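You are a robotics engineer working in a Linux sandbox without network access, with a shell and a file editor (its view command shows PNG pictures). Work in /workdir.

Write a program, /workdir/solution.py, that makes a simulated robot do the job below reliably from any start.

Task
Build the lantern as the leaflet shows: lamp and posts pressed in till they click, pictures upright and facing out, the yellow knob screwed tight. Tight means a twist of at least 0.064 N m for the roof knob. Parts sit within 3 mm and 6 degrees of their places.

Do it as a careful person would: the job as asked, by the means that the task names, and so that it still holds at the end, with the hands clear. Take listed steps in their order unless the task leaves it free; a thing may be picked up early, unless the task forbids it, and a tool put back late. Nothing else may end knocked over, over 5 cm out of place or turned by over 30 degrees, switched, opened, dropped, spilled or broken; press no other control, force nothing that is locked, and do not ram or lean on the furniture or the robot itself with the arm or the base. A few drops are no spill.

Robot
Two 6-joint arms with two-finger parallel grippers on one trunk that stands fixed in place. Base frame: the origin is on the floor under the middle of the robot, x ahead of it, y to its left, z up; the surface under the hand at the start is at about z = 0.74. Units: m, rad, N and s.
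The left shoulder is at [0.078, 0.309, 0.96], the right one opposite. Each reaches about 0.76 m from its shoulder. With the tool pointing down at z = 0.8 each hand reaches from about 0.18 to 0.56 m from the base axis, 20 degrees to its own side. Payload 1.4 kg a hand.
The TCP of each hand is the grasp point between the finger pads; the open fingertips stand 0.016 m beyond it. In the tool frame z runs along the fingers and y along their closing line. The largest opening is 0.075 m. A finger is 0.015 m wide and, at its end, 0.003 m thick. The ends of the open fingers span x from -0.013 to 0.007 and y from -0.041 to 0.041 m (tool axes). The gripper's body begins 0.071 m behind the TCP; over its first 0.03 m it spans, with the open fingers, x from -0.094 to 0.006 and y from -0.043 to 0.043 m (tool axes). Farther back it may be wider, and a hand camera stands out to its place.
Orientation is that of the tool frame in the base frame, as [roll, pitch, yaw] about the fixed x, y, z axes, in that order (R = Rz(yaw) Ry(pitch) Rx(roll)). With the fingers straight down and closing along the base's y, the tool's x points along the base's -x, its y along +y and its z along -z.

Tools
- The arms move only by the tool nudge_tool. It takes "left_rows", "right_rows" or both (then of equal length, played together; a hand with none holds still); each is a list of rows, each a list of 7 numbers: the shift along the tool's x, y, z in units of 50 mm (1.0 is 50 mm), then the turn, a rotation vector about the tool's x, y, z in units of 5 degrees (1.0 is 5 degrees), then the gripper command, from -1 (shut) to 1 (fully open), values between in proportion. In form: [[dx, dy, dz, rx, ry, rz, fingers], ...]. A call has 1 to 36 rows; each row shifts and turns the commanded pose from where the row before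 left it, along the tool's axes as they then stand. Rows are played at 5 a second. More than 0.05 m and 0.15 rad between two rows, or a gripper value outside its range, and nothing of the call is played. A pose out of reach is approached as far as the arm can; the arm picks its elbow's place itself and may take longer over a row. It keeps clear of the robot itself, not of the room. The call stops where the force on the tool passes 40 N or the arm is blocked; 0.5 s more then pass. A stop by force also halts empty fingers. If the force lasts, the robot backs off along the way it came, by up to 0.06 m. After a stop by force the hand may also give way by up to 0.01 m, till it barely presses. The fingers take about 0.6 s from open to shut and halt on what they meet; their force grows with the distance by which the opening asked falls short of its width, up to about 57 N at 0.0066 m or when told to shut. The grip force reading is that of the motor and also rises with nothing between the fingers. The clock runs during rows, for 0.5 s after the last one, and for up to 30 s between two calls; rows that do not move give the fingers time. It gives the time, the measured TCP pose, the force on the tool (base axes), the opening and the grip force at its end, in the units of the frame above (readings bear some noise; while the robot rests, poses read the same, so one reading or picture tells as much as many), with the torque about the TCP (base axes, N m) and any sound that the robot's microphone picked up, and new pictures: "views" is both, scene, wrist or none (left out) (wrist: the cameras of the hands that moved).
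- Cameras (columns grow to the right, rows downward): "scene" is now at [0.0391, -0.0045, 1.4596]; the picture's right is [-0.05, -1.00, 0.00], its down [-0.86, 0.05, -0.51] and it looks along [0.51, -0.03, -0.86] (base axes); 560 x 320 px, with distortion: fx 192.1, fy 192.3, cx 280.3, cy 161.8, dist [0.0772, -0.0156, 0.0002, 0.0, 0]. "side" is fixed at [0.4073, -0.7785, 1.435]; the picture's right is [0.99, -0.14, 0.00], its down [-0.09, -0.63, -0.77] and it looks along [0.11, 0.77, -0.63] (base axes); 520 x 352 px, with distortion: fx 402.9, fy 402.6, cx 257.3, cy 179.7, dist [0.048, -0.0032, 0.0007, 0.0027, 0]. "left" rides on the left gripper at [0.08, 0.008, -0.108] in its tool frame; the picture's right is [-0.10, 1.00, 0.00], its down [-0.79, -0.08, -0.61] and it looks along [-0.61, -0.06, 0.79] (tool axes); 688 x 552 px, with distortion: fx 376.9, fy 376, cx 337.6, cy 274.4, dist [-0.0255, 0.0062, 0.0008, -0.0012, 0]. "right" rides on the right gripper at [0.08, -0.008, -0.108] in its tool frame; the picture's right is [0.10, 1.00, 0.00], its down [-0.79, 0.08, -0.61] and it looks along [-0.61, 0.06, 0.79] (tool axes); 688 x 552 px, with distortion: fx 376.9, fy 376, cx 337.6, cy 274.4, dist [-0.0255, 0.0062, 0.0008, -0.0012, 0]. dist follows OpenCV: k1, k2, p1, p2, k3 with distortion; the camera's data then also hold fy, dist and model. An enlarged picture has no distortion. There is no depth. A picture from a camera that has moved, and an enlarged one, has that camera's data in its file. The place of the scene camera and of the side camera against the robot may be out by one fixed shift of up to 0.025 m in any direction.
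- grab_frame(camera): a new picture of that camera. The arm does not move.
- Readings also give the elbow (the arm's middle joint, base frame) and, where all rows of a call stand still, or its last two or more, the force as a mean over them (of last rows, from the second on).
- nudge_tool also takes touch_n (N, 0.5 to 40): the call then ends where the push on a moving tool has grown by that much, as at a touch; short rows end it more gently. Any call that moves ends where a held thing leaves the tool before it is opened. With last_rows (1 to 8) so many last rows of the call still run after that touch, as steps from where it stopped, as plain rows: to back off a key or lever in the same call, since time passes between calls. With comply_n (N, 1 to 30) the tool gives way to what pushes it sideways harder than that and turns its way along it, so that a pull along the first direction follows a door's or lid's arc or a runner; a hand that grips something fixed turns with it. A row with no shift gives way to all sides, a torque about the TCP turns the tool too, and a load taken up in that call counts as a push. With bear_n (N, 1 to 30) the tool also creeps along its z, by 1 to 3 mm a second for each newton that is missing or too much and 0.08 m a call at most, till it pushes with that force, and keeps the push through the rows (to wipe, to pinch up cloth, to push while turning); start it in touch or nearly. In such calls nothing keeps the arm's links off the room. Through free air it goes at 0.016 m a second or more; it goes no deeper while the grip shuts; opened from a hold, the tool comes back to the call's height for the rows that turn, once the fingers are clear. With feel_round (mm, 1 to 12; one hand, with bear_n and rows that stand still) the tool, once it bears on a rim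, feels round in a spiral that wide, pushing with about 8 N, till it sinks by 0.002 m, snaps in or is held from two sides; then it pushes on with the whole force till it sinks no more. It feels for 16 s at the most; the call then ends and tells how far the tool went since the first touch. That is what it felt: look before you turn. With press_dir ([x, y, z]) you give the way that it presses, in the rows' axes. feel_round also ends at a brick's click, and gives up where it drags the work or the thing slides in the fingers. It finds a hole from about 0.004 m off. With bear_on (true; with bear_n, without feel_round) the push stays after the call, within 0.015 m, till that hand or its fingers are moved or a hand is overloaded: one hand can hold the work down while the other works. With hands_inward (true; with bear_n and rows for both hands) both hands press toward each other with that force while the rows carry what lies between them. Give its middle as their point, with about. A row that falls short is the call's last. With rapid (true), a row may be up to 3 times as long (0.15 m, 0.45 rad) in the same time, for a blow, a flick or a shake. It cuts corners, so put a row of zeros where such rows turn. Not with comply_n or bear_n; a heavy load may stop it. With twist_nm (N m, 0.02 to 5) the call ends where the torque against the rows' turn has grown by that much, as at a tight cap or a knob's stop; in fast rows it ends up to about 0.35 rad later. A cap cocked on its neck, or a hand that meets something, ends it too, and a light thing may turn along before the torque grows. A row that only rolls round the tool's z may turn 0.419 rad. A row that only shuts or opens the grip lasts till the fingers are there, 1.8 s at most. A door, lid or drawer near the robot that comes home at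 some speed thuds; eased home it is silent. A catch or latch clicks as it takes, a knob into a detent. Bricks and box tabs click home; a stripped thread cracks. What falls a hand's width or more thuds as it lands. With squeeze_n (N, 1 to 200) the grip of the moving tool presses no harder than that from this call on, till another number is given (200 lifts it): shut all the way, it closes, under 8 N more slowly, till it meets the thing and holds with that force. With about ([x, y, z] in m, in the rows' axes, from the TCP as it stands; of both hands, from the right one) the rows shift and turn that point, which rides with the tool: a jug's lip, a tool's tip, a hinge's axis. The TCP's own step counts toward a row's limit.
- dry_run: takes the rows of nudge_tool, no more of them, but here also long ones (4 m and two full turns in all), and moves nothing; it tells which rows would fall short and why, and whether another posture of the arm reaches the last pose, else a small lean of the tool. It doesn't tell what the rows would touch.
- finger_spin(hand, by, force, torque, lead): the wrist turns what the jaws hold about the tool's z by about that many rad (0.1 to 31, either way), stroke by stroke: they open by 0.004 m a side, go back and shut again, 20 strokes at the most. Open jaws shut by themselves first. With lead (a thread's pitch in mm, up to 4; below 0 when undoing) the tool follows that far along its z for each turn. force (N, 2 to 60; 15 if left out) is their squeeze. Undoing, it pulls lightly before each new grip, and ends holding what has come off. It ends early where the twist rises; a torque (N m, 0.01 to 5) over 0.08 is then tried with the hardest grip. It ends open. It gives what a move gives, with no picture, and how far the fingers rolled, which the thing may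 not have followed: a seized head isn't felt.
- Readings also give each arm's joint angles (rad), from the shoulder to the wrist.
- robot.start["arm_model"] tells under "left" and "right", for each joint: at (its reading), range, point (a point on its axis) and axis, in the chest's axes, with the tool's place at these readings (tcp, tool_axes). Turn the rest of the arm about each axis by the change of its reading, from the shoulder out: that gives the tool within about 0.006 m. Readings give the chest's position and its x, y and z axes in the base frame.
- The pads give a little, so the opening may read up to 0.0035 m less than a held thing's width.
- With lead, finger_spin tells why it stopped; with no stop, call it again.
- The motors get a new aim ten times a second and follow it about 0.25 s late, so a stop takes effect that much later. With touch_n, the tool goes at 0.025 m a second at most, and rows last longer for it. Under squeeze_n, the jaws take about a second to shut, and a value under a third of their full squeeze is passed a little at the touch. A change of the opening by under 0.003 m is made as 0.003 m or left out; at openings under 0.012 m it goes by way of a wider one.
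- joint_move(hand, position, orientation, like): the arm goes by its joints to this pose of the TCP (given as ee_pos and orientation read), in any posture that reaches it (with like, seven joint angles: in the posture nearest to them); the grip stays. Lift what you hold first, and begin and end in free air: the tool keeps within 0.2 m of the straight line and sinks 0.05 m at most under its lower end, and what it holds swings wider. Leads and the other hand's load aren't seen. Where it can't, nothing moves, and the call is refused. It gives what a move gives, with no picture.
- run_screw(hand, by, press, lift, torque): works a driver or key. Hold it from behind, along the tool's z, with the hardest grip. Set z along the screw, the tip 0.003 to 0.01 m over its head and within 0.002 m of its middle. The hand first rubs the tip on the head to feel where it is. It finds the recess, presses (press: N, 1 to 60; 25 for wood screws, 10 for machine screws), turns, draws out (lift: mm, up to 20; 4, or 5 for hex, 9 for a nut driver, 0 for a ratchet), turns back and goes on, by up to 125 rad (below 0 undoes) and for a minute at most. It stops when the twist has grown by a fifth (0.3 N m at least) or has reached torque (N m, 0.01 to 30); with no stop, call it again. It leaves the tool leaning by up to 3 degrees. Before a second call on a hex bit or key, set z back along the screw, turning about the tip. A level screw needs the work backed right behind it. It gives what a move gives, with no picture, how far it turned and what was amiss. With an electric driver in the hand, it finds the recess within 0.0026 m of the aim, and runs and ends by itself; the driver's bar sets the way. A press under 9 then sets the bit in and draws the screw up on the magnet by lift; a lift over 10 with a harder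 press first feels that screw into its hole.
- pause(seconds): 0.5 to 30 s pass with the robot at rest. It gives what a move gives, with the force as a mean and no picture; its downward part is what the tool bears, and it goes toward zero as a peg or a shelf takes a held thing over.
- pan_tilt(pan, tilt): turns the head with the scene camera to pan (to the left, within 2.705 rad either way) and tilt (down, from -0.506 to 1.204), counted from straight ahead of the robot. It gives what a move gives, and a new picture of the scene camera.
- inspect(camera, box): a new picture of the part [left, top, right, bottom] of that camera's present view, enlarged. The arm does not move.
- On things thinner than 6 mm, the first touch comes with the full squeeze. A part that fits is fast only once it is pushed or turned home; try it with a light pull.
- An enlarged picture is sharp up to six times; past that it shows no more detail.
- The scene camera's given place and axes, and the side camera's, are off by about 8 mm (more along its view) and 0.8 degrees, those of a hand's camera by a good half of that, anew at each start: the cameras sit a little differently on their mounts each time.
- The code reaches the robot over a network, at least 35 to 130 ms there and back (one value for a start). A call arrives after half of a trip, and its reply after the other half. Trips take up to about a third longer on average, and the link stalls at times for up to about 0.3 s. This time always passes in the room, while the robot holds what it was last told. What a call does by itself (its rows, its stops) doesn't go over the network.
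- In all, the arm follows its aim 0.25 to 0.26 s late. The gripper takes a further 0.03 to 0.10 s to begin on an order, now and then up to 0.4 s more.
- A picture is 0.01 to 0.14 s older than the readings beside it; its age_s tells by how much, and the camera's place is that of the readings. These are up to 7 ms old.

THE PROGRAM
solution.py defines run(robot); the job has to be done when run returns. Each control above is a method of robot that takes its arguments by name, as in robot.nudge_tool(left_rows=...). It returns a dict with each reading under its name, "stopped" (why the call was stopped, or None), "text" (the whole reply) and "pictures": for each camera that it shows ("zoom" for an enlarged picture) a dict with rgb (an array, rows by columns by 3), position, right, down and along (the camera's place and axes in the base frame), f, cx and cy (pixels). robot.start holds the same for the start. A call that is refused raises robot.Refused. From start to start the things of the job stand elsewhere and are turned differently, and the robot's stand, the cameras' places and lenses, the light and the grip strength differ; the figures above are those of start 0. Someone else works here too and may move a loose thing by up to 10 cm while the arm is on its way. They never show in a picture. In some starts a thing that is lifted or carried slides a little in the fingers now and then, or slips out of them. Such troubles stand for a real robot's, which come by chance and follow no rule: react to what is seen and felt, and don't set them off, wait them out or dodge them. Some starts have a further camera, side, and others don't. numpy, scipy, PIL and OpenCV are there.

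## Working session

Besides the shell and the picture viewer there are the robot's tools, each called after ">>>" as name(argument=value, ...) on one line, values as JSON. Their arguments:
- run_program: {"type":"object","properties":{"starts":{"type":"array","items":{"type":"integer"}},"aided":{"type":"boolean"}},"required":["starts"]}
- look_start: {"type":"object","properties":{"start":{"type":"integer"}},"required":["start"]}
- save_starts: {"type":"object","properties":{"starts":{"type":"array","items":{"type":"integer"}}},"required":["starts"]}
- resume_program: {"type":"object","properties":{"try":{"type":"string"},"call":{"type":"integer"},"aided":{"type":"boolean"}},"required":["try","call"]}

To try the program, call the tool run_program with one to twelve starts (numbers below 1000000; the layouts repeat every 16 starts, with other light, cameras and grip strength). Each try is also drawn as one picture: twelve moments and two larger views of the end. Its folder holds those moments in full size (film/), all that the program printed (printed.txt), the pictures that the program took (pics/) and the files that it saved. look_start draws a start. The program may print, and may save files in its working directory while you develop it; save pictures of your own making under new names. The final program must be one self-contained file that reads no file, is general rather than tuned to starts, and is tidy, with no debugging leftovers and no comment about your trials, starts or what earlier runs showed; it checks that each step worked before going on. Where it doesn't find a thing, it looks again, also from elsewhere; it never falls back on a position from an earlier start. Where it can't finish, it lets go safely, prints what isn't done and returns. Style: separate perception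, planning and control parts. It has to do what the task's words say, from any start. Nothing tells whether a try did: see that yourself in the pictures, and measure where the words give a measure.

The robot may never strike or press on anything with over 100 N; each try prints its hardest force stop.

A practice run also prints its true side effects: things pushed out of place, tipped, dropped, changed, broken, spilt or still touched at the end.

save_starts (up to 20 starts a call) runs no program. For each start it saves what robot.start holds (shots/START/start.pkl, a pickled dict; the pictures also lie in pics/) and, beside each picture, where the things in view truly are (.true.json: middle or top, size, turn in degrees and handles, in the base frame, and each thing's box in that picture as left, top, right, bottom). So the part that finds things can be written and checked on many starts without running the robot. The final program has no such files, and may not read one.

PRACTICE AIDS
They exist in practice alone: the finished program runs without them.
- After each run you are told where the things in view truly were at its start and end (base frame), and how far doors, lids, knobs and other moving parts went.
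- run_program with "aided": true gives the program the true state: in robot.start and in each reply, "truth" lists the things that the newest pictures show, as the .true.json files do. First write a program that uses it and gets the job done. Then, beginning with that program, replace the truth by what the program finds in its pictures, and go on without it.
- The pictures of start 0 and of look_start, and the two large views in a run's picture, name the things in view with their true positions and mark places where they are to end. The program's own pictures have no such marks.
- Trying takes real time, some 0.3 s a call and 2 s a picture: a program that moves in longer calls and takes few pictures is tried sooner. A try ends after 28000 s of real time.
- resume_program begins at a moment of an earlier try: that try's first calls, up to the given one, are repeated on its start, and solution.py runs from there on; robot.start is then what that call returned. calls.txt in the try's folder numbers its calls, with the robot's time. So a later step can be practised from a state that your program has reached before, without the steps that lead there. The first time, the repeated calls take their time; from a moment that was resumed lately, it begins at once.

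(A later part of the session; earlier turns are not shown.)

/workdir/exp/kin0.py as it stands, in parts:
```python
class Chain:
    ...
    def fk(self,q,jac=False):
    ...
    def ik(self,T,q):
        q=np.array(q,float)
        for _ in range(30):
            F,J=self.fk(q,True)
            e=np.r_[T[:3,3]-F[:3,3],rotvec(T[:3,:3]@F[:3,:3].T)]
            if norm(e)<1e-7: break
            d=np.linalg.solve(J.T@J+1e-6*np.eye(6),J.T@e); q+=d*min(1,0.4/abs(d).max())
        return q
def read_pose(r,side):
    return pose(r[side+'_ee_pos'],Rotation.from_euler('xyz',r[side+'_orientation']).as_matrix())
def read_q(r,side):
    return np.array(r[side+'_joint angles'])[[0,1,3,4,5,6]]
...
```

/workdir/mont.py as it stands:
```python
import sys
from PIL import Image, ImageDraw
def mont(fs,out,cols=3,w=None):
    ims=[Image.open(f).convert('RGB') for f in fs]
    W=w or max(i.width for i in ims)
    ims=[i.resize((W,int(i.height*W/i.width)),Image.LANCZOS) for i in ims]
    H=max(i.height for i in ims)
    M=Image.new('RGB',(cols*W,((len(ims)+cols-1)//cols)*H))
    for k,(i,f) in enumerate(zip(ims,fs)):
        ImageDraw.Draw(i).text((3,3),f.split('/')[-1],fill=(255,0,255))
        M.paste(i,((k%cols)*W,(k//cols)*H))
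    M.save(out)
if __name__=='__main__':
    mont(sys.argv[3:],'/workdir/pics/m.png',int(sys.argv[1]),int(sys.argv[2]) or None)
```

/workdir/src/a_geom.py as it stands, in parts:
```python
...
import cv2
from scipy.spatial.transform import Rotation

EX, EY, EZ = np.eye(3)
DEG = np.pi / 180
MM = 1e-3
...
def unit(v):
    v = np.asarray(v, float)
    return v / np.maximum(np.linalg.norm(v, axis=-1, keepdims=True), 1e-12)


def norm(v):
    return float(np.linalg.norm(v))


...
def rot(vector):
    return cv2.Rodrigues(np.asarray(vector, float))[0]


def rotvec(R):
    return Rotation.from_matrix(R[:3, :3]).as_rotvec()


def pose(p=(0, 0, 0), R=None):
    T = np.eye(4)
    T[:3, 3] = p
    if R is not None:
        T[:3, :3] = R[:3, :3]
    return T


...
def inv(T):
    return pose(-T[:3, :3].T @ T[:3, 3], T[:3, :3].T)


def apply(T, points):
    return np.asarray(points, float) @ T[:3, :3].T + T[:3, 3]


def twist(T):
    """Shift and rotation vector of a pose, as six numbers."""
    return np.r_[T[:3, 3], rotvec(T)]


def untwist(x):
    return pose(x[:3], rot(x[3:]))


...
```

>>> run_program(starts=[0], aided=true)

```text
start 0: the program ran to its end; ended at 16 s after 22 calls; force stops 0; side effects: none; picture: runs/007_start0/film.png
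truly, at the start (base frame, m): lantern base middle [0.39, -0.094, 0.753], turned 53.0 degrees; picture panel middle [0.5, -0.28, 0.789], turned -90.0 degrees; picture panel middle [0.56, -0.28, 0.789], turned -90.0 degrees; picture panel middle [0.5, -0.39, 0.789], turned -90.0 degrees; picture panel middle [0.56, -0.39, 0.789], turned -90.0 degrees; lantern roof middle [0.356, -0.31, 0.772], turned -94.0 degrees; corner post middle [0.53, 0.195, 0.798], turned -90.0 degrees; corner post middle [0.53, 0.145, 0.798], turned -90.0 degrees; corner post middle [0.53, 0.095, 0.798], turned -90.0 degrees; corner post middle [0.53, 0.045, 0.798], turned -90.0 degrees; candle lamp middle [0.374, 0.146, 0.758], turned -130.0 degrees; roof knob middle [0.608, 0.269, 0.752], turned 148.0 degrees
truly, at the end (base frame, m): lantern base middle [0.39, -0.094, 0.753], turned 53.0 degrees; picture panel middle [0.5, -0.28, 0.789], turned -90.0 degrees; picture panel middle [0.56, -0.28, 0.789], turned -90.0 degrees; picture panel middle [0.5, -0.39, 0.789], turned -90.0 degrees; picture panel middle [0.56, -0.39, 0.789], turned -90.0 degrees; lantern roof middle [0.356, -0.31, 0.772], turned -94.0 degrees; corner post middle [0.53, 0.195, 0.798], turned -90.0 degrees; corner post middle [0.53, 0.145, 0.798], turned -90.0 degrees; corner post middle [0.53, 0.095, 0.798], turned -90.0 degrees; corner post middle [0.53, 0.045, 0.798], turned -90.0 degrees; candle lamp middle [0.374, 0.146, 0.758], turned -130.0 degrees; roof knob middle [0.608, 0.269, 0.752], turned 148.0 degrees; leaflet middle [0.73, -0.107, 0.873], turned -74.0 degrees
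1.4 [  2.7   1.3   0.5  -0.7  12.  -14.9] []
4.6 [  3.    0.1  -2.3 -14.6   2.   -1.6] []
7.6 [ 2.1  0.4 -0.8 -6.6 -7.   8.8] []
10.6 [  1.    0.9   3.2 -17.6   2.9   8.2] []
13.7 [  0.5   0.6   2.6 -11.5 -10.1   8.8] []
```

```bash
cd /workdir; python3 mont.py 3 640 $(ls runs/007*/pics/*left.png | sed -n '2p;4p') $(ls runs/007*/pics/*zoom.png)
```

```text
(no output)
```

View /workdir/pics/m.png

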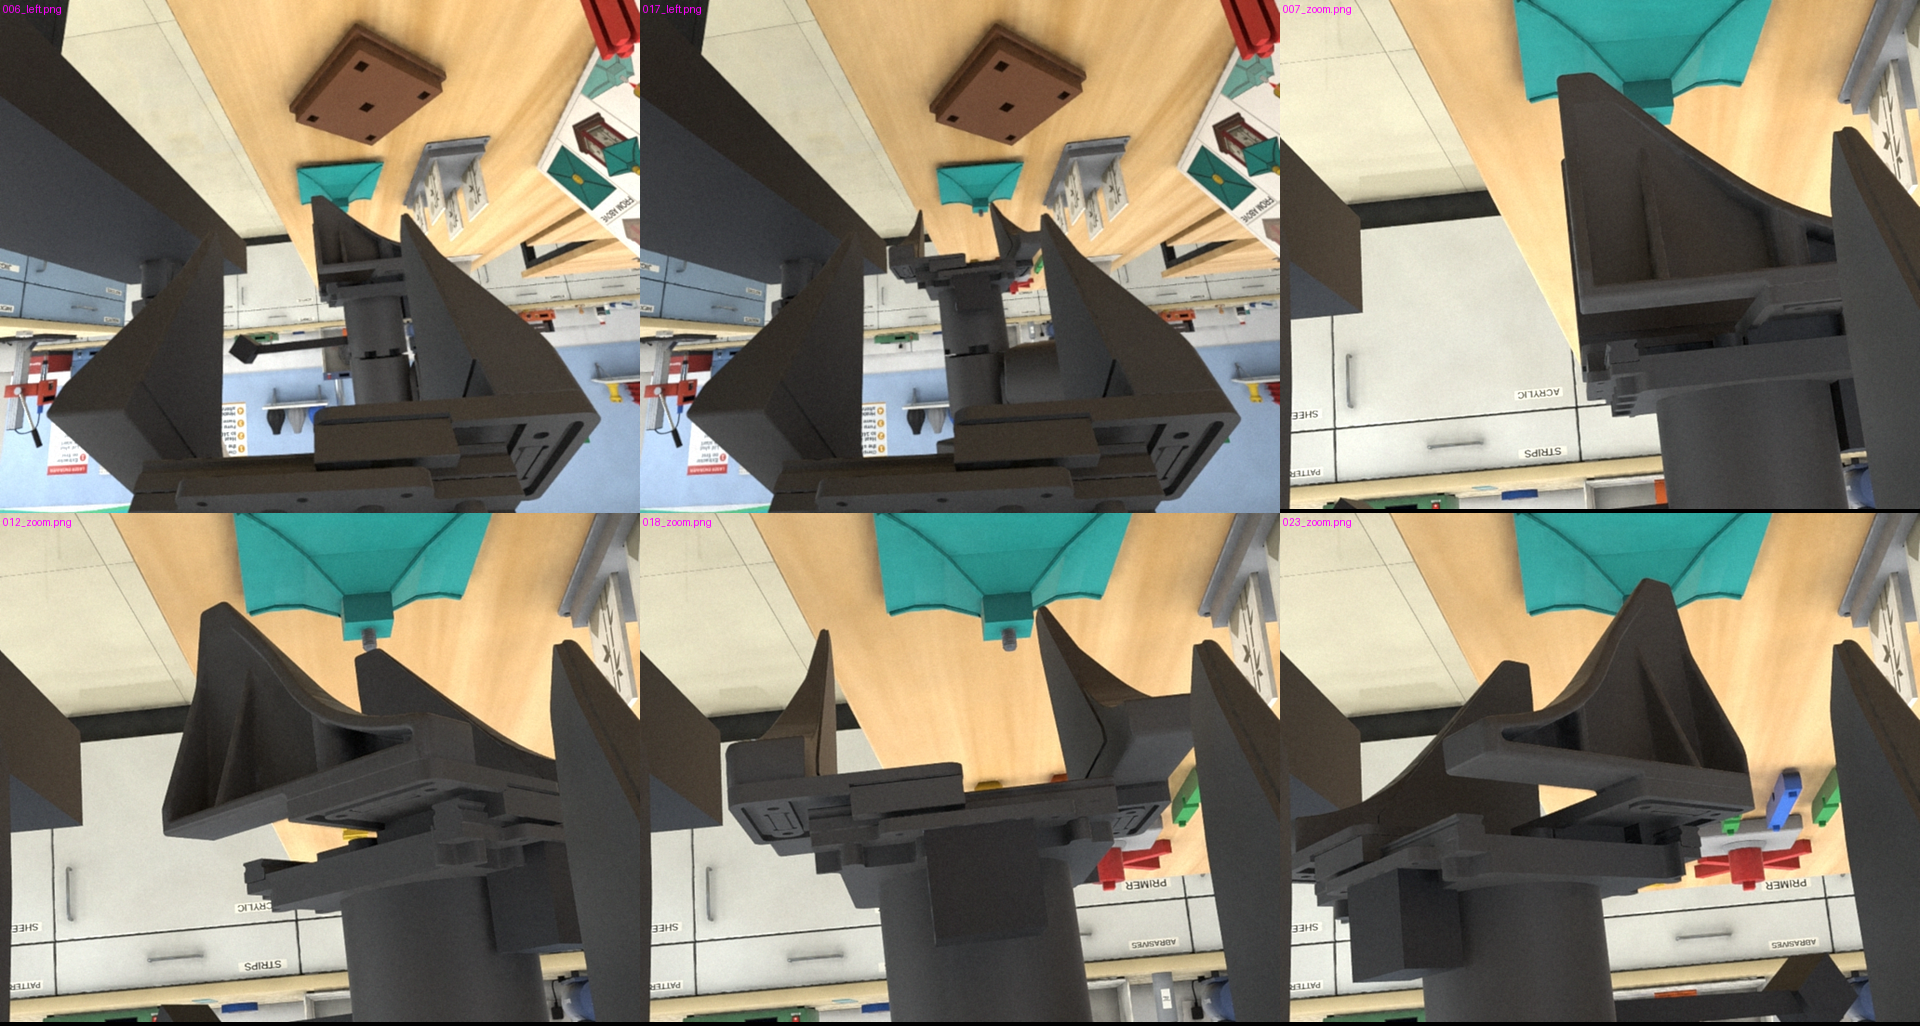

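```bash
cd /workdir; cat > exp/meas.py <<'EOF'
import sys,json,pickle
exec(open('src/a_geom.py').read()); exec(open('exp/kin0.py').read())
np.set_printoptions(precision=1,suppress=True,linewidth=200)
def cam(f):
    p=json.load(open(f)); return p
def ray(p,uv):
    R=np.array([p['right'],p['down'],p['along']]).T
    return R@np.array([(uv[0]-p['cx'])/p['f'],(uv[1]-p['cy'])/p['f'],1])
def onz(p,uv,z):
    d=ray(p,uv); return np.array(p['position'])+d*(z-p['position'][2])/d[2]
p=cam('runs/004_start0/pics/014_zoom.json'); k=560/600
P=[onz(p,((u-600)*k,(v-814)*k),.766) for u,v in [(888,831),(1070,931),(960,1103),(763,992),(896,860),(1035,936),(954,1060),(811,977),(923,957)]]
for i in range(4): print('top',norm(P[i]-P[(i+1)%4])*1e3,'holes',norm(P[4+i]-P[4+(i+1)%4])*1e3)
# gripper side view with a grid
s,log=pickle.load(open('runs/007_start0/log.pkl','rb'))
outs=[]
for i,plane in ((0,'xz'),(4,'yz')):
    c,r,p,z=log[i]; T=read_pose(r,'right')
    K=np.array([[p['f'],0,p['cx']],[0,p['fy'],p['cy']],[0,0,1]]); K2=np.array([[p['f']*3.3,0,450],[0,p['f']*3.3,330],[0,0,1]])
    m1,m2=cv2.initUndistortRectifyMap(K,p['dist'],None,K2,(850,800),cv2.CV_32FC1)
    im=cv2.remap(p['rgb'],m1,m2,cv2.INTER_CUBIC); im=(255*(im/255.)**.55).astype(np.uint8)
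    R=np.array([p['right'],p['down'],p['along']])
    def pr(X):
        c=R@(apply(T,np.array(X)*1e-3)-p['position']); return tuple((K2@(c/c[2]))[:2].round().astype(int))
    for a in range(-100,101,20):
        for zz in range(-160,21,20):
            X=(a,37.5,zz) if plane=='xz' else (6,a,zz)
            cv2.circle(im,pr(X),2,(255,0,0) if a and zz else (0,255,0),-1)
    outs.append(im)
cv2.imwrite('pics/m.png',np.hstack(outs)[:,:,::-1])
EOF
python3 exp/meas.py
```

```text
top 113.38422486527658 holes 85.90847056860326
top 117.32290960563653 holes 85.80829436086564
top 116.01910054735703 holes 85.79880671012424
top 120.83096005414794 holes 85.99696290508994
```

View /workdir/pics/m.png

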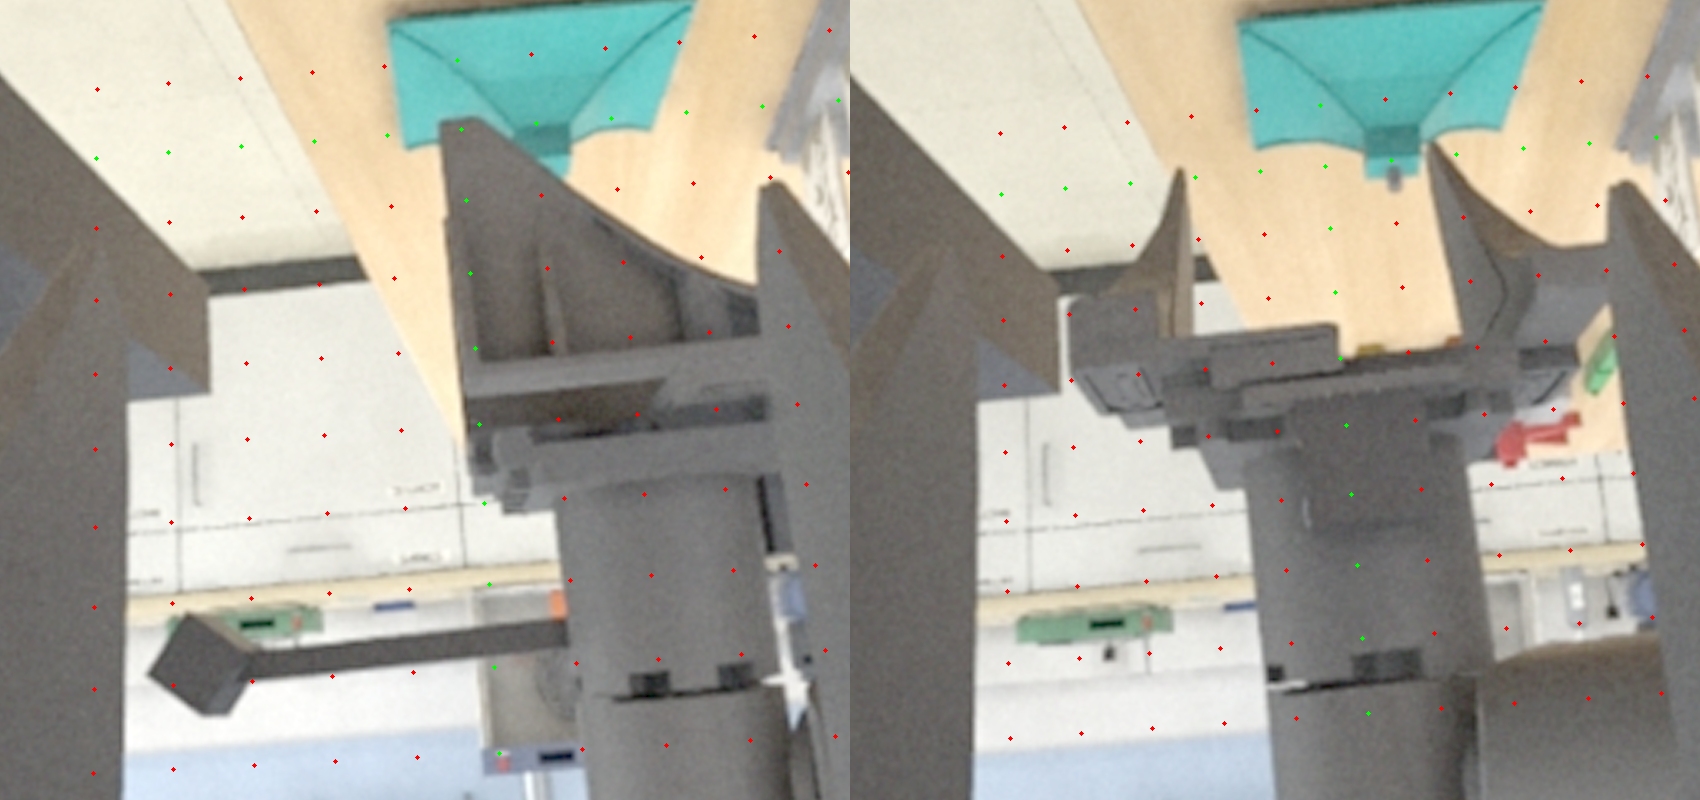

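```bash
cd /workdir; cat > src/b_shapes.py <<'EOF'


# ---------------------------------------------------------------- shapes

def block(x, y, z):
    """Corners of a box in mm; a single number is a width about zero."""
    spans = [(-v / 2, v / 2) if np.isscalar(v) else v for v in (x, y, z)]
    return [(a, b, c) for a in spans[0] for b in spans[1] for c in spans[2]]


def lathe(profile, sides=48):
    """Points of a turned body in mm, from (radius, height) pairs."""
    angles = np.arange(sides) * 2 * np.pi / sides
    return [(r * np.cos(a), r * np.sin(a), z) for r, z in profile for a in angles]


class Solid:
    """A convex body of one paint, with its faces and edges."""

    def __init__(self, corners_mm, paint=None):
        self.corners = np.array(corners_mm, float) * MM
        self.paint = paint
        hull = ConvexHull(self.corners)
        self.planes = np.unique(hull.equations.round(7), axis=0)
        self.middle = self.corners.mean(0)
        self.radius = np.linalg.norm(self.corners - self.middle, axis=1).max()
        self.edges = []
        normals = hull.equations[:, :3]
        for i, others in enumerate(hull.neighbors):
            for k, j in enumerate(others):
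                if i < j and normals[i] @ normals[j] < 1 - 1e-7:
                    a, b = self.corners[np.delete(hull.simplices[i], k)]
                    self.edges.append((a, b, normals[i], normals[j]))

    def distance(self, points):
        """Signed distance to the nearest face's plane: below zero inside."""
        return (points @ self.planes[:, :3].T + self.planes[:, 3]).max(-1)

    def hides(self, eye, points, grow):
        """Which of the points lie behind this body as seen from the eye."""
        a = self.planes[:, :3] @ eye + self.planes[:, 3] - grow
        b = points @ self.planes[:, :3].T + self.planes[:, 3] - grow
        t = a / np.where(abs(a - b) < 1e-12, 1e-12, a - b)
        enter = np.where(a > 0, np.where(b > 0, 2.0, t), 0.0).max(1)
        leave = np.where((a <= 0) & (b > 0), t, 1.0).min(1)
        return enter < leave


class Shape:
    """Convex bodies and square holes, with sample points along their edges."""

    def __init__(self, solids, holes=(), spacing=2 * MM):
        self.solids = solids
        self.corners = np.vstack([s.corners for s in solids])
        self.middle = (self.corners.min(0) + self.corners.max(0)) / 2
        self.radius = np.linalg.norm(self.corners - self.middle, axis=1).max()
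        edges = [e + (s.paint,) for s in solids if s.paint for e in s.edges]
        for x, y, z, width in holes:
            for n in (EX, EY, -EX, -EY):
                middle = (np.array([x, y, z]) - n * width / 2) * MM
                half = np.cross(EZ, n) * width / 2 * MM
                edges.append((middle - half, middle + half, EZ, n, 'hole'))
        samples, paints = [], []
        for a, b, n1, n2, paint in edges:
            length = norm(b - a)
            count = max(int(length / spacing), min(4, int(length / (1.3 * MM))), 1)
            if length < 2.6 * MM:
                count = 1
            for s in (np.arange(count) + 1) / (count + 1):
                samples.append((a + s * (b - a), unit(b - a), n1, n2))
                paints.append(paint)
        samples = np.array(samples).reshape(-1, 4, 3)
        self.points, self.tangents, self.first, self.second = samples.transpose(1, 0, 2)
        self.paints = np.array(paints)
        self.sharp = (self.first * self.second).sum(1) < np.cos(55 * DEG)

    def hides(self, T, points, grow):
        """Which points (camera frame) this shape covers when it stands at T."""
        back = inv(T)
        eye, local = back[:3, 3], apply(back, points)
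        hidden = np.zeros(len(points), bool)
        rays = unit(local - eye)
        for solid in self.solids:
            miss = np.linalg.norm(np.cross(rays, solid.middle - eye), axis=1)
            near = ~hidden & (miss < solid.radius + 2 * abs(grow))
            if near.any():
                hidden[near] = solid.hides(eye, local[near], grow)
        return hidden

    def visible_edges(self, T):
        """Indices of the samples in sight at T, and which lie on the outline."""
        sight = unit(inv(T)[:3, 3] - self.points)
        a, b = (self.first * sight).sum(1), (self.second * sight).sum(1)
        hole = self.paints == 'hole'
        outline = np.where(hole, a > 0, a * b < 0)
        crease = self.sharp & (np.minimum(a, b) > 0.03)
        index = np.flatnonzero(outline | crease)
        lifted = self.points[index] + 0.05 * MM * unit(self.first + self.second)[index]
        index = index[~self.hides(T, apply(T, lifted), -0.02 * MM)]
        return index, outline[index]
EOF
sed -i 's/^from scipy.spatial.transform import Rotation/from scipy.spatial import ConvexHull\nfrom scipy.spatial.transform import Rotation/' src/a_geom.py
cat > src/d_vision.py <<'EOF'


# ---------------------------------------------------------------- perception: pictures

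def ramp(v, zero, one):
    return np.clip((v - zero) / (one - zero), 0, 1)


def likeness(rgb, paint):
    """How much each colour looks like the paint, from 0 to 1."""
    r, g, b = (rgb[..., k] + 1.5 for k in range(3))
    if paint == 'red':
        return ramp(np.maximum(g, b) / r, 0.50, 0.36) * ramp(r, 10, 22)
    if paint in ('brown', 'hole'):
        return (ramp(g / r, 0.74, 0.66) * ramp(g / r, 0.38, 0.48)
                * ramp(b / g, 0.35, 0.5) * ramp(b / g, 1.05, 0.92))
    if paint == 'yellow':
        return ramp(b / g, 0.52, 0.38) * ramp(g / r, 0.55, 0.66) * ramp(g / r, 1.1, 0.98)
    if paint == 'teal':
        return ramp(r / g, 0.8, 0.55) * ramp(b / g, 0.55, 0.7) * ramp(b / g, 1.3, 1.15)
    if paint == 'pale':
        return ramp(b / r, 0.64, 0.76) * ramp(r, 70, 100)
    if paint == 'grey':
        return ramp(b / r, 0.72, 0.88) * ramp(b / r, 1.45, 1.3) * ramp(r, 30, 50)
    if paint == 'dark':
        return ramp(r, 115, 85) * ramp(b / r, 0.48, 0.6) * ramp(g / r, 0.66, 0.74) * ramp(g / r, 1.7, 1.4)
    return ramp(np.maximum(r, g), 75, 50)


class View:
    """A picture without distortion, and its camera's pose as read."""

    def __init__(self, camera, picture):
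        self.camera = camera
        rgb = np.asarray(picture['rgb'], np.uint8)
        self.f, self.centre = picture['f'], np.array([picture['cx'], picture['cy']]) - 0.5
        self.size = np.array(rgb.shape[1::-1])
        if 'dist' in picture:
            lens, ideal = ([[self.f, 0, self.centre[0]], [0, fy, self.centre[1]], [0, 0, 1]]
                           for fy in (picture['fy'], self.f))
            maps = cv2.initUndistortRectifyMap(np.array(lens), np.array(picture['dist'], float), None,
                                               np.array(ideal), rgb.shape[1::-1], cv2.CV_32FC1)
            rgb = cv2.remap(rgb, *maps, cv2.INTER_CUBIC, borderMode=cv2.BORDER_REPLICATE)
        self.rgb = rgb
        axes = np.array([picture['right'], picture['down'], picture['along']]).T
        self.pose = pose(picture['position'], Rotation.from_matrix(axes).as_matrix())
        self.blurs = {}

    def blurred(self, sigma):
        key = round(np.log2(sigma) * 2) / 2
        if key not in self.blurs:
            self.blurs[key] = cv2.GaussianBlur(self.rgb.astype(np.float32), (0, 0), 2 ** key)
        return self.blurs[key]

    def project(self, points):
        points = np.asarray(points)
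        return self.f * points[..., :2] / np.maximum(points[..., 2:], 1e-3) + self.centre

    def rays(self, pixels):
        flat = (np.asarray(pixels, float) - self.centre) / self.f
        return np.concatenate([flat, np.ones_like(flat[..., :1])], -1)

    def holds(self, pixels, margin=3):
        return ((pixels > margin) & (pixels < self.size - 1 - margin)).all(-1)

    def colours(self, pixels, sigma=0.7):
        at = np.asarray(pixels, np.float32).reshape(len(pixels), -1, 2)
        values = cv2.remap(self.blurred(sigma), at[..., 0], at[..., 1], cv2.INTER_LINEAR,
                           borderMode=cv2.BORDER_REPLICATE)
        return values.reshape(np.shape(pixels)[:-1] + (3,))


# ---------------------------------------------------------------- perception: fitting shapes to edges

class EdgeMatch:
    """A shape's visible edge samples, each paired with an edge in the picture."""

    def __init__(self, view, shape, T, reach, covers=(), creases=True):
        index, outline = shape.visible_edges(T)
        points = apply(T, shape.points[index])
        keep = view.holds(view.project(points)) & (points[:, 2] > 0.02) & (outline | creases)
        for other, place, grow in covers:
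            keep[keep] = ~other.hides(place, points[keep], grow)
        index, outline, points = index[keep], outline[keep], points[keep]
        self.view, self.local, self.outline = view, shape.points[index], outline
        self.paints = shape.paints[index]
        self.weight = np.zeros(len(index))
        self.normal = self.found = np.zeros((len(index), 2))
        if len(index):
            pixels = view.project(points)
            along = unit(view.project(points + 1e-4 * shape.tangents[index] @ T[:3, :3].T) - pixels)
            outward = (shape.first + shape.second)[index]
            outward = np.where((self.paints == 'hole')[:, None], shape.second[index], outward)
            outward = view.project(points + 1e-4 * outward @ T[:3, :3].T) - pixels
            normal = along[:, ::-1] * (1, -1)
            self.normal = normal * np.where((normal * outward).sum(1) < 0, -1, 1)[:, None]
            self.found = pixels + self.normal * self.search(pixels, along, reach)[:, None]

    def search(self, pixels, along, reach):
        """Offset of the likeliest colour step along each normal; sets the weights."""
        step = max(1.0, reach / 12)
        half = int(np.ceil(reach / step)) + 3
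        offsets = np.arange(-half, half + 1) * step
        line = pixels[:, None] + offsets[None, :, None] * self.normal[:, None]
        colour = sum(self.view.colours(line + s * step * along[:, None], 0.7 * step) for s in (-1.5, 0, 1.5)) / 3
        slope = np.linalg.norm(colour[:, 2:] - colour[:, :-2], axis=2)
        before, here, after = slope[:, 1:-3], slope[:, 2:-2], slope[:, 3:-1]
        inner, outer = colour[:, 1:-5], colour[:, 5:-1]
        score = np.zeros_like(here)
        for paint in set(self.paints):
            rows = self.paints == paint
            a, b = likeness(inner[rows], paint), likeness(outer[rows], paint)
            if paint == 'hole':
                score[rows] = (0.3 + 0.7 * a) * ramp(outer[rows][..., 0] / (inner[rows][..., 0] + 1), 0.85, 0.6)
            else:
                alike = 0.3 if reach < 5 or paint == 'pale' else 0.0
                score[rows] = np.where(self.outline[rows, None], a * (1 - (1 - alike) * b), 0.6 * a * b)
        score *= ramp(here, 2.5, 12) * here / (here + 8) * ((here >= before) & (here > after))
        best = (score * np.exp(-0.7 * (offsets[3:-3] / reach) ** 2)).argmax(1)
        pick = np.arange(len(best)), best
        self.weight = np.where(score[pick] > 0.06, score[pick], 0)
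        bend = np.minimum(before[pick] - 2 * here[pick] + after[pick], -1e-6)
        return offsets[3:-3][best] + step * np.clip(0.5 * (before[pick] - after[pick]) / bend, -0.5, 0.5)

    def errors(self, T):
        """Distances in pixels from the found edges, and their slopes for a twist of the shape."""
        points = apply(T, self.local)
        error = ((self.view.project(points) - self.found) * self.normal).sum(1)
        depth = points[:, 2:]
        g = np.c_[self.normal, -(self.normal * points[:, :2] / depth).sum(1)] * self.view.f / depth @ T[:3, :3]
        return error, np.c_[g, np.cross(self.local, g)]


class Fit:
    """Pose of a shape in a camera's frame, refined from a guess with the given covariance."""

    def __init__(self, view, shape, guess, covariance, reach, covers=(), start=None):
        prior = np.linalg.inv(covariance)
        T = guess if start is None else start
        reaches = [max(reach, 3.0)]
        while reaches[-1] > 3.0:
            reaches.append(max(3.0, reaches[-1] * 0.6))
        for radius in reaches + [2.0]:
            match = EdgeMatch(view, shape, T, radius, covers, creases=radius < 5)
            for scale in np.array([0.7, 0.4, 0.25, 0.25]) * radius:
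                error, J = match.errors(T)
                weight = match.weight / (1 + (error / scale) ** 2) ** 2
                self.information = (J.T * weight) @ J / (2 * scale) ** 2
                pull = J.T @ (weight * error) / (2 * scale) ** 2 + prior @ twist(inv(guess) @ T)
                T = T @ untwist(-np.linalg.solve(self.information + prior, pull))
        error, J = match.errors(T)
        self.pose, self.match = T, match
        self.slope = J.T @ (weight * error) / (2 * scale) ** 2
        self.agree = (match.weight > 0) & (abs(error) < 1.2)
        self.count = int(self.agree.sum())
        self.share = self.agree[match.outline].sum() / max(1, match.outline.sum())
EOF
cat > exp/dbg.py <<'EOF'
import pickle,json,glob,time
np.set_printoptions(precision=2,suppress=True,linewidth=200)
def draw(view,matches,scale=1,crop=False):
    im=cv2.resize(view.rgb,None,fx=scale,fy=scale,interpolation=cv2.INTER_CUBIC).copy(); allp=[]
    for m,T in matches:
        if not len(m.local): continue
        e,_=m.errors(T); px=view.project(apply(T,m.local)); allp.append(px)
        for p,w,ee in zip(px,m.weight,e):
            c=(0,255,0) if w>0 and abs(ee)<1.2 else (255,0,255) if w>0 else (0,80,255)
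            cv2.circle(im,tuple(((p+.5)*scale*16-8).round().astype(int)),20,c,-1,cv2.LINE_AA,4)
    if crop and allp:
        p=np.vstack(allp)*scale; a=np.maximum(p.min(0)-30,0).astype(int); b=(p.max(0)+30).astype(int); im=im[a[1]:b[1],a[0]:b[0]]
    return im
def sheet(ims,cols=3,w=600,h=None,out='/workdir/pics/m.png'):
    h=h or int(w*.8); rows=(len(ims)+cols-1)//cols; M=np.zeros((rows*h,cols*w,3),np.uint8)
    for k,i in enumerate(ims):
        s=min(w/i.shape[1],h/i.shape[0]); i=cv2.resize(i,(int(i.shape[1]*s),int(i.shape[0]*s)),interpolation=cv2.INTER_AREA if s<1 else cv2.INTER_CUBIC)
        M[k//cols*h:k//cols*h+i.shape[0],k%cols*w:k%cols*w+i.shape[1]]=i
    cv2.imwrite(out,M[:,:,::-1])
def load_view(f,cam='x'):
    p=json.load(open(f.replace('.png','.json'))); p['rgb']=cv2.imread(f)[:,:,::-1].copy(); return View(cam,p)
def cov(mm,deg):
    return np.diag(np.r_[np.ones(3)*np.array(mm)*MM,np.ones(3)*np.array(deg)*DEG]**2)
def fit_dims(make,d0,data,iters=5,reach=5,free=None,C=None):
    """data: list of [view,T,covers]; joint least squares over poses and dims"""
    d=dict(d0); keys=free or list(d)
    for it in range(iters):
        sh=make(**d); r=max(2,reach*.65**it); H=np.eye(len(keys))*0.5; g=np.zeros(len(keys))
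        shs=[make(**{**d,k:d[k]+1e-3}) for k in keys]
        from scipy.spatial import cKDTree
        dP=[]
        for s2 in shs:
            dist,j=cKDTree(s2.points).query(sh.points); dP.append(np.where(dist[:,None]<1e-5,(s2.points[j]-sh.points)/1e-3,0))
        tree=cKDTree(sh.points); keep=[]
        for item in data:
            v,T,cv=item
            m=EdgeMatch(v,sh,T,r,cv); e,J=m.errors(T); w=m.weight/(1+(e/(r*.4))**2)**2
            idx=tree.query(m.local)[1]
            Jd=np.array([(J[:,:3]*p[idx]).sum(1) for p in dP]).T
            A=(J.T*w)@J+np.linalg.inv(C if C is not None else cov(3,1)); B=(J.T*w)@Jd; a=J.T@(w*e)
            H+=(Jd.T*w)@Jd-B.T@np.linalg.solve(A,B); g+=Jd.T@(w*e)-B.T@np.linalg.solve(A,a); keep.append((A,B,a))
        dd=-np.linalg.solve(H,g)
        for item,(A,B,a) in zip(data,keep): item[1]=item[1]@untwist(-np.linalg.solve(A,a+B@dd))
        for k,x in zip(keys,dd): d[k]+=x
    sd=np.sqrt(np.diag(np.linalg.inv(H)))*.5
    print({k:'%.2f+-%.2f'%(d[k],s) for k,s in zip(keys,sd)})
    return d
EOF
cat > exp/lib.py <<'EOF'
import glob as _g
for _f in sorted(_g.glob('/workdir/src/[a-h]_*.py'))+['/workdir/exp/kin0.py','/workdir/exp/dbg.py']:
    exec(compile(open(_f).read(),_f,'exec'))
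EOF
cat > exp/fb.py <<'EOF'
exec(open('/workdir/exp/lib.py').read())
def mk(top=114,h=16,p=42.5,hw=10.6,cw=12.6):
    return Shape([Solid(block(top,top,(-h,0)),'brown'),Solid(block(122,122,(-26,-h)),'brown')],[(0,0,0,cw)]+[(a*p,b*p,0,hw) for a in(-1,1) for b in(-1,1)],spacing=4*MM)
sh=mk(); data=[]
B=pose([.39,-.094,.766],rot(EZ*53*DEG))
for f in ('007','014'):
    v=load_view(f'runs/004_start0/pics/{f}_zoom.png'); t=time.time()
    F=Fit(v,sh,inv(v.pose)@B,cov(15,2),70); print(F.share,F.count,twist(inv(B)@v.pose@F.pose)*1e3,time.time()-t); data.append([v,F.pose,()])
s,log=pickle.load(open('runs/006_start2/log.pkl','rb'))
B=pose([.345,-.028,.766],rot(EZ*-36*DEG))
for i in (2,3,6,8,22,23):
    v=View('right',log[i][3]['pictures']['right'])
    F=Fit(v,sh,inv(v.pose)@B,cov(15,5),40); print(F.share,F.count,twist(inv(B)@v.pose@F.pose)*1e3); data.append([v,F.pose,()])
d=fit_dims(mk,dict(top=114,h=16,p=42.5,hw=10.6,cw=12.6),data,7,8)
sh=mk(**d)
sheet([draw(v,[(EdgeMatch(v,sh,T,2),T)],2,True) for v,T,_ in data[:3]+data[-3:]])
EOF
python3 exp/fb.py
```

```text
0.827906976744186 241 [ 16.31  -5.55  -7.76   4.19  -1.2  -21.26] 0.026571273803710938
0.958139534883721 279 [ -1.95 -13.53   4.96   7.87  -2.99  11.44] 0.02564239501953125
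0.9635416666666666 185 [ -0.57 -10.11  -0.73 -46.52  32.28 -32.64]
0.9585062240663901 253 [ -0.54  -6.5   -2.69 -11.21  20.44 -36.76]
0.9210526315789473 212 [  3.02  -9.19   0.96 -42.81  20.99 -29.52]
0.9253112033195021 223 [  6.53  -3.5    0.    -6.6   -5.31 -32.09]
0.9049586776859504 251 [  6.98  -7.6   -5.04 -37.77  15.83 -30.11]
0.8512396694214877 207 [  3.41  -5.79  -5.87 -48.32  26.52 -34.07]
{'top': '114.52+-0.06', 'h': '13.60+-0.09', 'p': '42.91+-0.03', 'hw': '10.85+-0.04', 'cw': '12.86+-0.08'}
```

View /workdir/pics/m.png

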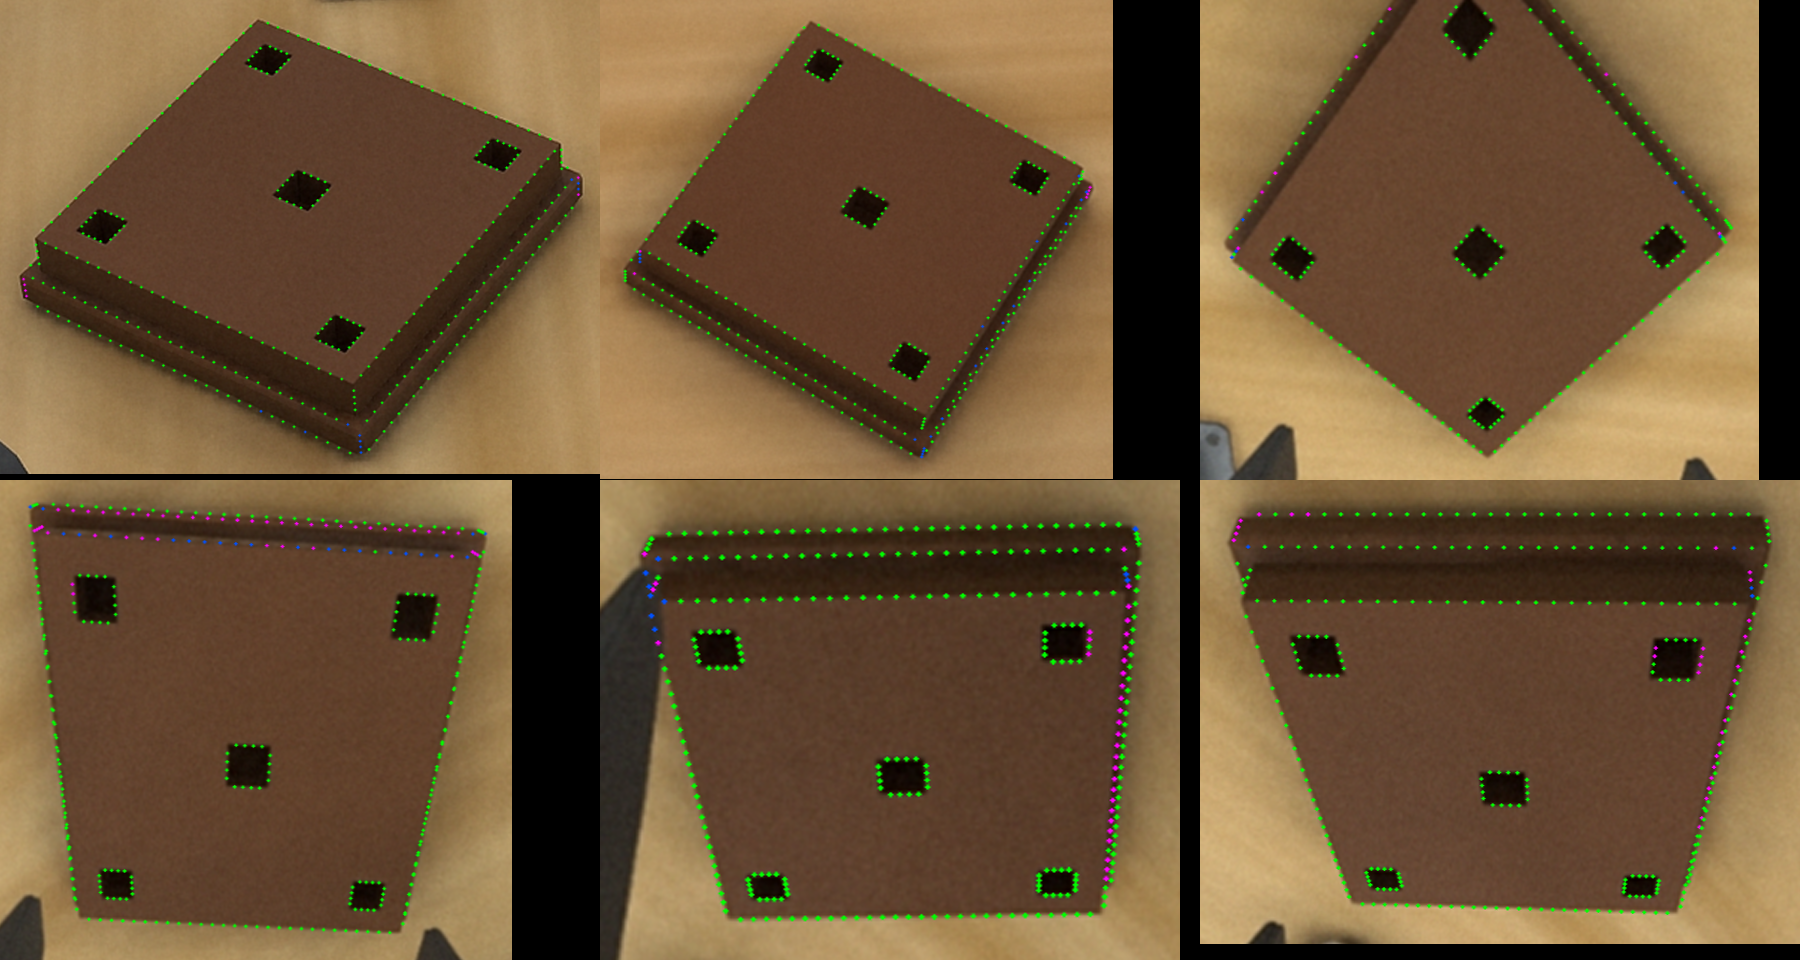

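```bash
cd /workdir; python3 - <<'EOF'
s=open('src/d_vision.py').read()
s=s.replace("self.weight = np.where(score[pick] > 0.06, score[pick], 0)","self.weight = np.where(score[pick] > 0.06, score[pick], 0) * np.where(self.paints == 'hole', 3, 1)")
open('src/d_vision.py','w').write(s)
EOF
cat > exp/arm.py <<'EOF'
exec(open('/workdir/exp/lib.py').read())
from scipy.optimize import least_squares
np.set_printoptions(precision=1)
def mk(top=114,h=14,p=42.72,hw=10.8,cw=12.8):
    return Shape([Solid(block(top,top,(-h,0)),'brown'),Solid(block(122,122,(-26,-h)),'brown')],[(0,0,0,cw)]+[(a*p,b*p,0,hw) for a in(-1,1) for b in(-1,1)],spacing=4*MM)
sh=mk()
B=pose([.345,-.028,.766],rot(EZ*-36*DEG))
for run in ('2','18'):
  s,log=pickle.load(open(f'runs/006_start{run}/log.pkl','rb'))
  for side in ('right','left'):
    ch=Chain(s['arm_model'][side],np.array([0,0,.96])); D=[]
    for tag,sd,cmd,r in log:
        if sd!=side or tag!='cal': continue
        v=View(side,r['pictures'][side]); M=read_pose(r,side)
        F=Fit(v,sh,inv(v.pose)@B,cov(15,5),40); F=Fit(v,sh,F.pose,cov(15,5),6)
        if F.share<.75: continue
        X=inv(M)@v.pose; q=ch.ik(M,read_q(r,side))
        Tt=B@inv(F.pose)@inv(X)
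        D.append((q,M,X,F.pose,ch.ik(cmd,q)-q,F.share))
        if run=='2' and side=='right': print('%.2f'%F.share,'q',q/DEG,'dp',(Tt[:3,3]-M[:3,3])*1e3,'dR',rotvec(Tt[:3,:3]@M[:3,:3].T)*1e3)
    X=D[0][2]
    def grav(q):
        T,J=ch.fk(q,True); return np.array([0,J[2,1],J[2,2],J[2,3],J[2,4],0])
    def res(x,mode):
        out=[]
        for q,M,_,P,lag,_ in D:
            dq=x[:6].copy()
            if mode>0: dq+=x[15:21]*grav(q)
            if mode>1: dq+=x[21:27]*np.tanh(lag/.004)
            C=ch.fk(q+dq)@X@untwist(x[6:12]); Bb=B@untwist(np.r_[x[12:14],0,0,0,x[14]])
            Bb=untwist(x[27:33])@Bb if mode>2 else Bb
            out.append(twist(inv(Bb)@C@P)*[1e3,1e3,1e3,300,300,300])
        return np.r_[np.ravel(out),x/np.r_[[.05]*6,[.005]*3,[.01]*3,.0005,.0005,.008,[.1]*6,[.02]*6,[.01]*3,[.03]*3]*.5]
    for mode in range(4):
        o=least_squares(res,np.zeros(33),args=(mode,)); e=o.fun[:-33].reshape(-1,6)
        print(run,side,mode,len(D),'rms',np.sqrt((e**2).mean(0)),'off',o.x[:6]*1e3,'mnt',o.x[6:12]*1e3,'g',o.x[16:20]*1e3,'bl',o.x[21:27]*1e3,'w',o.x[27:]*1e3)
EOF
python3 exp/arm.py
```

```text
0.76 q [39.2 35.4 75.5 68.4 89.3 38.9] dp [0.6 5.6 2.7] dR [ 16.8 -36.2  32.2]
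0.98 q [37.5 28.  88.8 64.2 89.8 96.6] dp [-0.1  5.   3.1] dR [  1.  -30.2  37. ]
0.95 q [37.7 31.9 86.  62.5 89.9 67.9] dp [0.5 4.1 3. ] dR [ 13.4 -37.6  34.2]
0.78 q [40.2 37.4 77.  64.9 89.9 31. ] dp [0.5 5.5 2. ] dR [ 17.9 -34.8  31. ]
0.87 q [43.6 38.9 74.6 65.9 89.9 -0.8] dp [-1.7  5.7  0.4] dR [ 28.  -35.5  30.8]
0.83 q [ 47.7  38.1  77.9  65.   89.8 -41.6] dp [-3.4  6.   0.9] dR [ 22.3 -20.3  31.2]
0.89 q [ 49.6  30.1  90.4  60.4  89.8 -89.7] dp [-3.5  3.5  1. ] dR [26.4 -4.4 30.9]
0.98 q [ 48.2  34.4  65.9  79.1  89.9 -42.4] dp [-6.7  6.3  1.6] dR [ 37.3 -28.6  36.3]
0.90 q [44.3 38.6 59.2 81.7 90.  -1.6] dp [-5.1  6.3  1. ] dR [ 37.3 -38.7  38.4]
0.92 q [44.2 38.9 72.7 67.4 90.  -1.5] dp [-3.5  8.2  1.4] dR [ 22.3 -32.5  37. ]
0.85 q [44.1 39.8 76.1 63.4 90.  -1.4] dp [-3.2  7.7  1.1] dR [ 22.4 -34.1  36.9]
0.87 q [44.1 39.8 74.6 66.3 89.9 -1.4] dp [-3.5  8.1  0.1] dR [ 23.1 -36.9  37.7]
0.91 q [42.2 42.3 68.2 68.6 89.9 -2.7] dp [-3.7  6.5  0.5] dR [ 38.4 -45.5  35.4]
0.88 q [43.2 41.2 73.3 67.  90.  -1.8] dp [-2.3  6.3 -0.4] dR [ 21.7 -39.1  31.3]
0.93 q [45.4 37.4 78.6 64.9 89.9  0.2] dp [-2.1  6.6  0.6] dR [ 20.6 -31.7  32.3]
0.94 q [44.2 39.  73.8 66.2 89.9 -0.8] dp [-3.4  8.4  1.2] dR [ 20.3 -35.1  36.4]
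1.00 q [45.5 42.9 67.8 68.7 89.9  0.6] dp [-1.7  7.   0.8] dR [ 19.4 -35.1  31.3]
0.91 q [44.3 41.2 73.1 67.  89.9 -0.7] dp [-4.   8.1  0.2] dR [ 21.1 -37.3  37.1]
0.91 q [42.3 37.4 78.7 64.8 90.  -2.5] dp [-2.7  6.7  0.1] dR [ 29.6 -31.   37.2]
0.86 q [43.5 38.9 74.  66.2 89.9 -1.4] dp [-1.7  5.1  0.6] dR [ 33.1 -38.8  31.6]
0.92 q [ 43.2  16.3 109.7  54.7  89.9  -1.9] dp [-2.9  5.   1.9] dR [ 20.6 -29.6  30.9]
0.83 q [ 43.2   7.8 123.5  24.7  89.5  -1.4] dp [-2.8  4.7  5.5] dR [  6.7 -37.   32.9]
0.89 q [43.7 50.9 59.3 87.1 90.3 -1.5] dp [-1.2  6.2 -3.5] dR [ 41.  -34.1  27.2]
2 right 0 23 rms [1.3 0.5 1.  2.1 1.1 1. ] off [ 12.3 -10.3  25.9 -45.2   3.  -25. ] mnt [  3.1   2.1  -2.6 -13.   -0.6  -3.6] g [0. 0. 0. 0.] bl [0. 0. 0. 0. 0. 0.] w [0. 0. 0. 0. 0. 0.]
2 right 1 23 rms [1.3 0.4 0.8 1.8 1.1 1. ] off [ 12.4 -27.3  59.1 -25.2   3.2 -25.2] mnt [  3.   -0.5   0.5 -12.   -0.3  -3.5] g [ -23.2  176.4 -237.5  -16. ] bl [0. 0. 0. 0. 0. 0.] w [0. 0. 0. 0. 0. 0.]
2 right 2 23 rms [0.6 0.4 0.6 1.6 1.1 0.5] off [ 12.7 -40.2  56.1 -21.8   3.4 -27.5] mnt [ 3.  -1.3  1.5 -9.2 -0.2 -3.4] g [ -56.   182.4 -241.3  -75.5] bl [-3.7 -1.4 -0.3 -1.6 -1.2  0. ] w [0. 0. 0. 0. 0. 0.]
2 right 3 23 rms [0.4 0.5 0.5 1.5 1.  0.3] off [-27.6  48.6  -9.5 -20.5 -13.5 -30.2] mnt [  2.9   0.6  -1.2 -10.7  -0.9  -4. ] g [  16.2   51.6 -122.2  -76.7] bl [-3.4 -1.2 -0.2 -1.8 -0.6 -0.5] w [-13.7  -2.3  -0.3  -7.7  32.3 -28.3]
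2 left 0 23 rms [0.6 1.2 1.  1.1 1.  0.9] off [ 18.2 -12.8  20.8 -49.    1.3   0.9] mnt [-2.1 -3.3 -3.2 -2.5  5.5  5.4] g [0. 0. 0. 0.] bl [0. 0. 0. 0. 0. 0.] w [0. 0. 0. 0. 0. 0.]
2 left 1 23 rms [0.4 1.2 0.5 0.8 1.1 0.9] off [ 18.5 -71.3  79.2 -37.9   1.3   3.7] mnt [-1.9 -6.3  0.3  3.7  5.5  5.2] g [ -97.6  214.7 -267.2 -157. ] bl [0. 0. 0. 0. 0. 0.] w [0. 0. 0. 0. 0. 0.]
2 left 2 23 rms [0.3 1.  0.5 0.8 1.  0.9] off [ 18.5 -80.3  85.8 -36.3  -0.1   4.7] mnt [-1.8 -6.7  0.6  3.1  5.6  5.1] g [-117.7  242.3 -285.9 -125.5] bl [-1.3 -0.7  0.2  0.3  1.9 -0.7] w [0. 0. 0. 0. 0. 0.]
2 left 3 23 rms [0.3 0.9 0.4 0.7 0.9 0.7] off [-18.4   4.4  10.3 -42.5 -21.7 -11.6] mnt [-2.1 -7.5  1.6  0.2  5.5  6. ] g [  -5.9   37.5 -212.1  -62.6] bl [-1.6 -0.5  0.2  2.3  1.  -0.5] w [ -2.7  -5.6  -4.2 -11.1  19.   -2.5]
18 right 0 23 rms [1.2 0.4 1.  1.5 1.3 0.9] off [ 13.5 -10.3  24.7 -44.2   5.1 -32.2] mnt [-2.4  1.2 -7.6 -4.6 -6.1 -4.8] g [0. 0. 0. 0.] bl [0. 0. 0. 0. 0. 0.] w [0. 0. 0. 0. 0. 0.]
18 right 1 23 rms [1.2 0.4 0.7 1.1 1.3 0.9] off [ 13.6 -31.6  57.3 -22.3   5.3 -32.8] mnt [-2.4 -1.7 -4.  -3.7 -5.8 -4.6] g [ -32.5  176.  -247.2   -4. ] bl [0. 0. 0. 0. 0. 0.] w [0. 0. 0. 0. 0. 0.]
18 right 2 23 rms [0.5 0.4 0.6 1.  1.3 0.5] off [ 13.7 -39.2  56.7 -21.1   5.6 -35.9] mnt [-2.4 -2.  -3.7 -2.7 -5.6 -4.6] g [ -52.7  181.8 -249.2  -31.8] bl [-3.4 -1.   0.  -0.6 -1.2 -0.4] w [0. 0. 0. 0. 0. 0.]
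18 right 3 23 rms [0.2 0.4 0.4 0.9 1.2 0.3] off [-26.1  45.1  -2.7 -24.4 -10.2 -38.1] mnt [-2.5 -1.  -5.2 -3.8 -6.2 -5.1] g [  17.2   51.4 -137.3  -37.1] bl [-3.3 -0.9  0.1 -0.6 -0.8 -0.5] w [-12.3  -3.   -2.7  -6.9  30.  -25.4]
18 left 0 22 rms [0.5 1.3 0.9 0.8 0.7 0.8] off [ 18.9 -10.6  16.3 -43.7   2.3 -11.1] mnt [ 0.6 -2.4  6.1 -1.4  1.7  1.5] g [0. 0. 0. 0.] bl [0. 0. 0. 0. 0. 0.] w [0. 0. 0. 0. 0. 0.]
18 left 1 22 rms [0.5 1.2 0.6 0.8 0.8 0.8] off [ 19.4 -54.4  62.5 -43.3   2.6  -6.8] mnt [ 0.9 -3.4  7.4  0.9  1.7  1.1] g [ -77.6  146.4 -131.   -56. ] bl [0. 0. 0. 0. 0. 0.] w [0. 0. 0. 0. 0. 0.]
18 left 2 22 rms [0.5 1.  0.5 0.8 0.7 0.8] off [ 19.2 -64.6  72.5 -42.   -0.8  -6.2] mnt [ 1.  -3.8  7.7  1.9  1.8  1.1] g [ -99.1  188.2 -132.1  -51.3] bl [-1.3 -1.2 -0.3 -1.4  4.3 -0.9] w [0. 0. 0. 0. 0. 0.]
18 left 3 22 rms [0.3 0.9 0.5 0.7 0.5 0.7] off [-18.7   6.    8.4 -40.5 -19.2 -20.3] mnt [ 0.8 -2.8  6.5 -0.2  1.7  1.9] g [-15.3  40.2 -66.4 -12.8] bl [-1.4 -1.   0.3  0.   2.4 -0.6] w [-3.2 -1.7  0.5 -7.  19.5  0.8]
```

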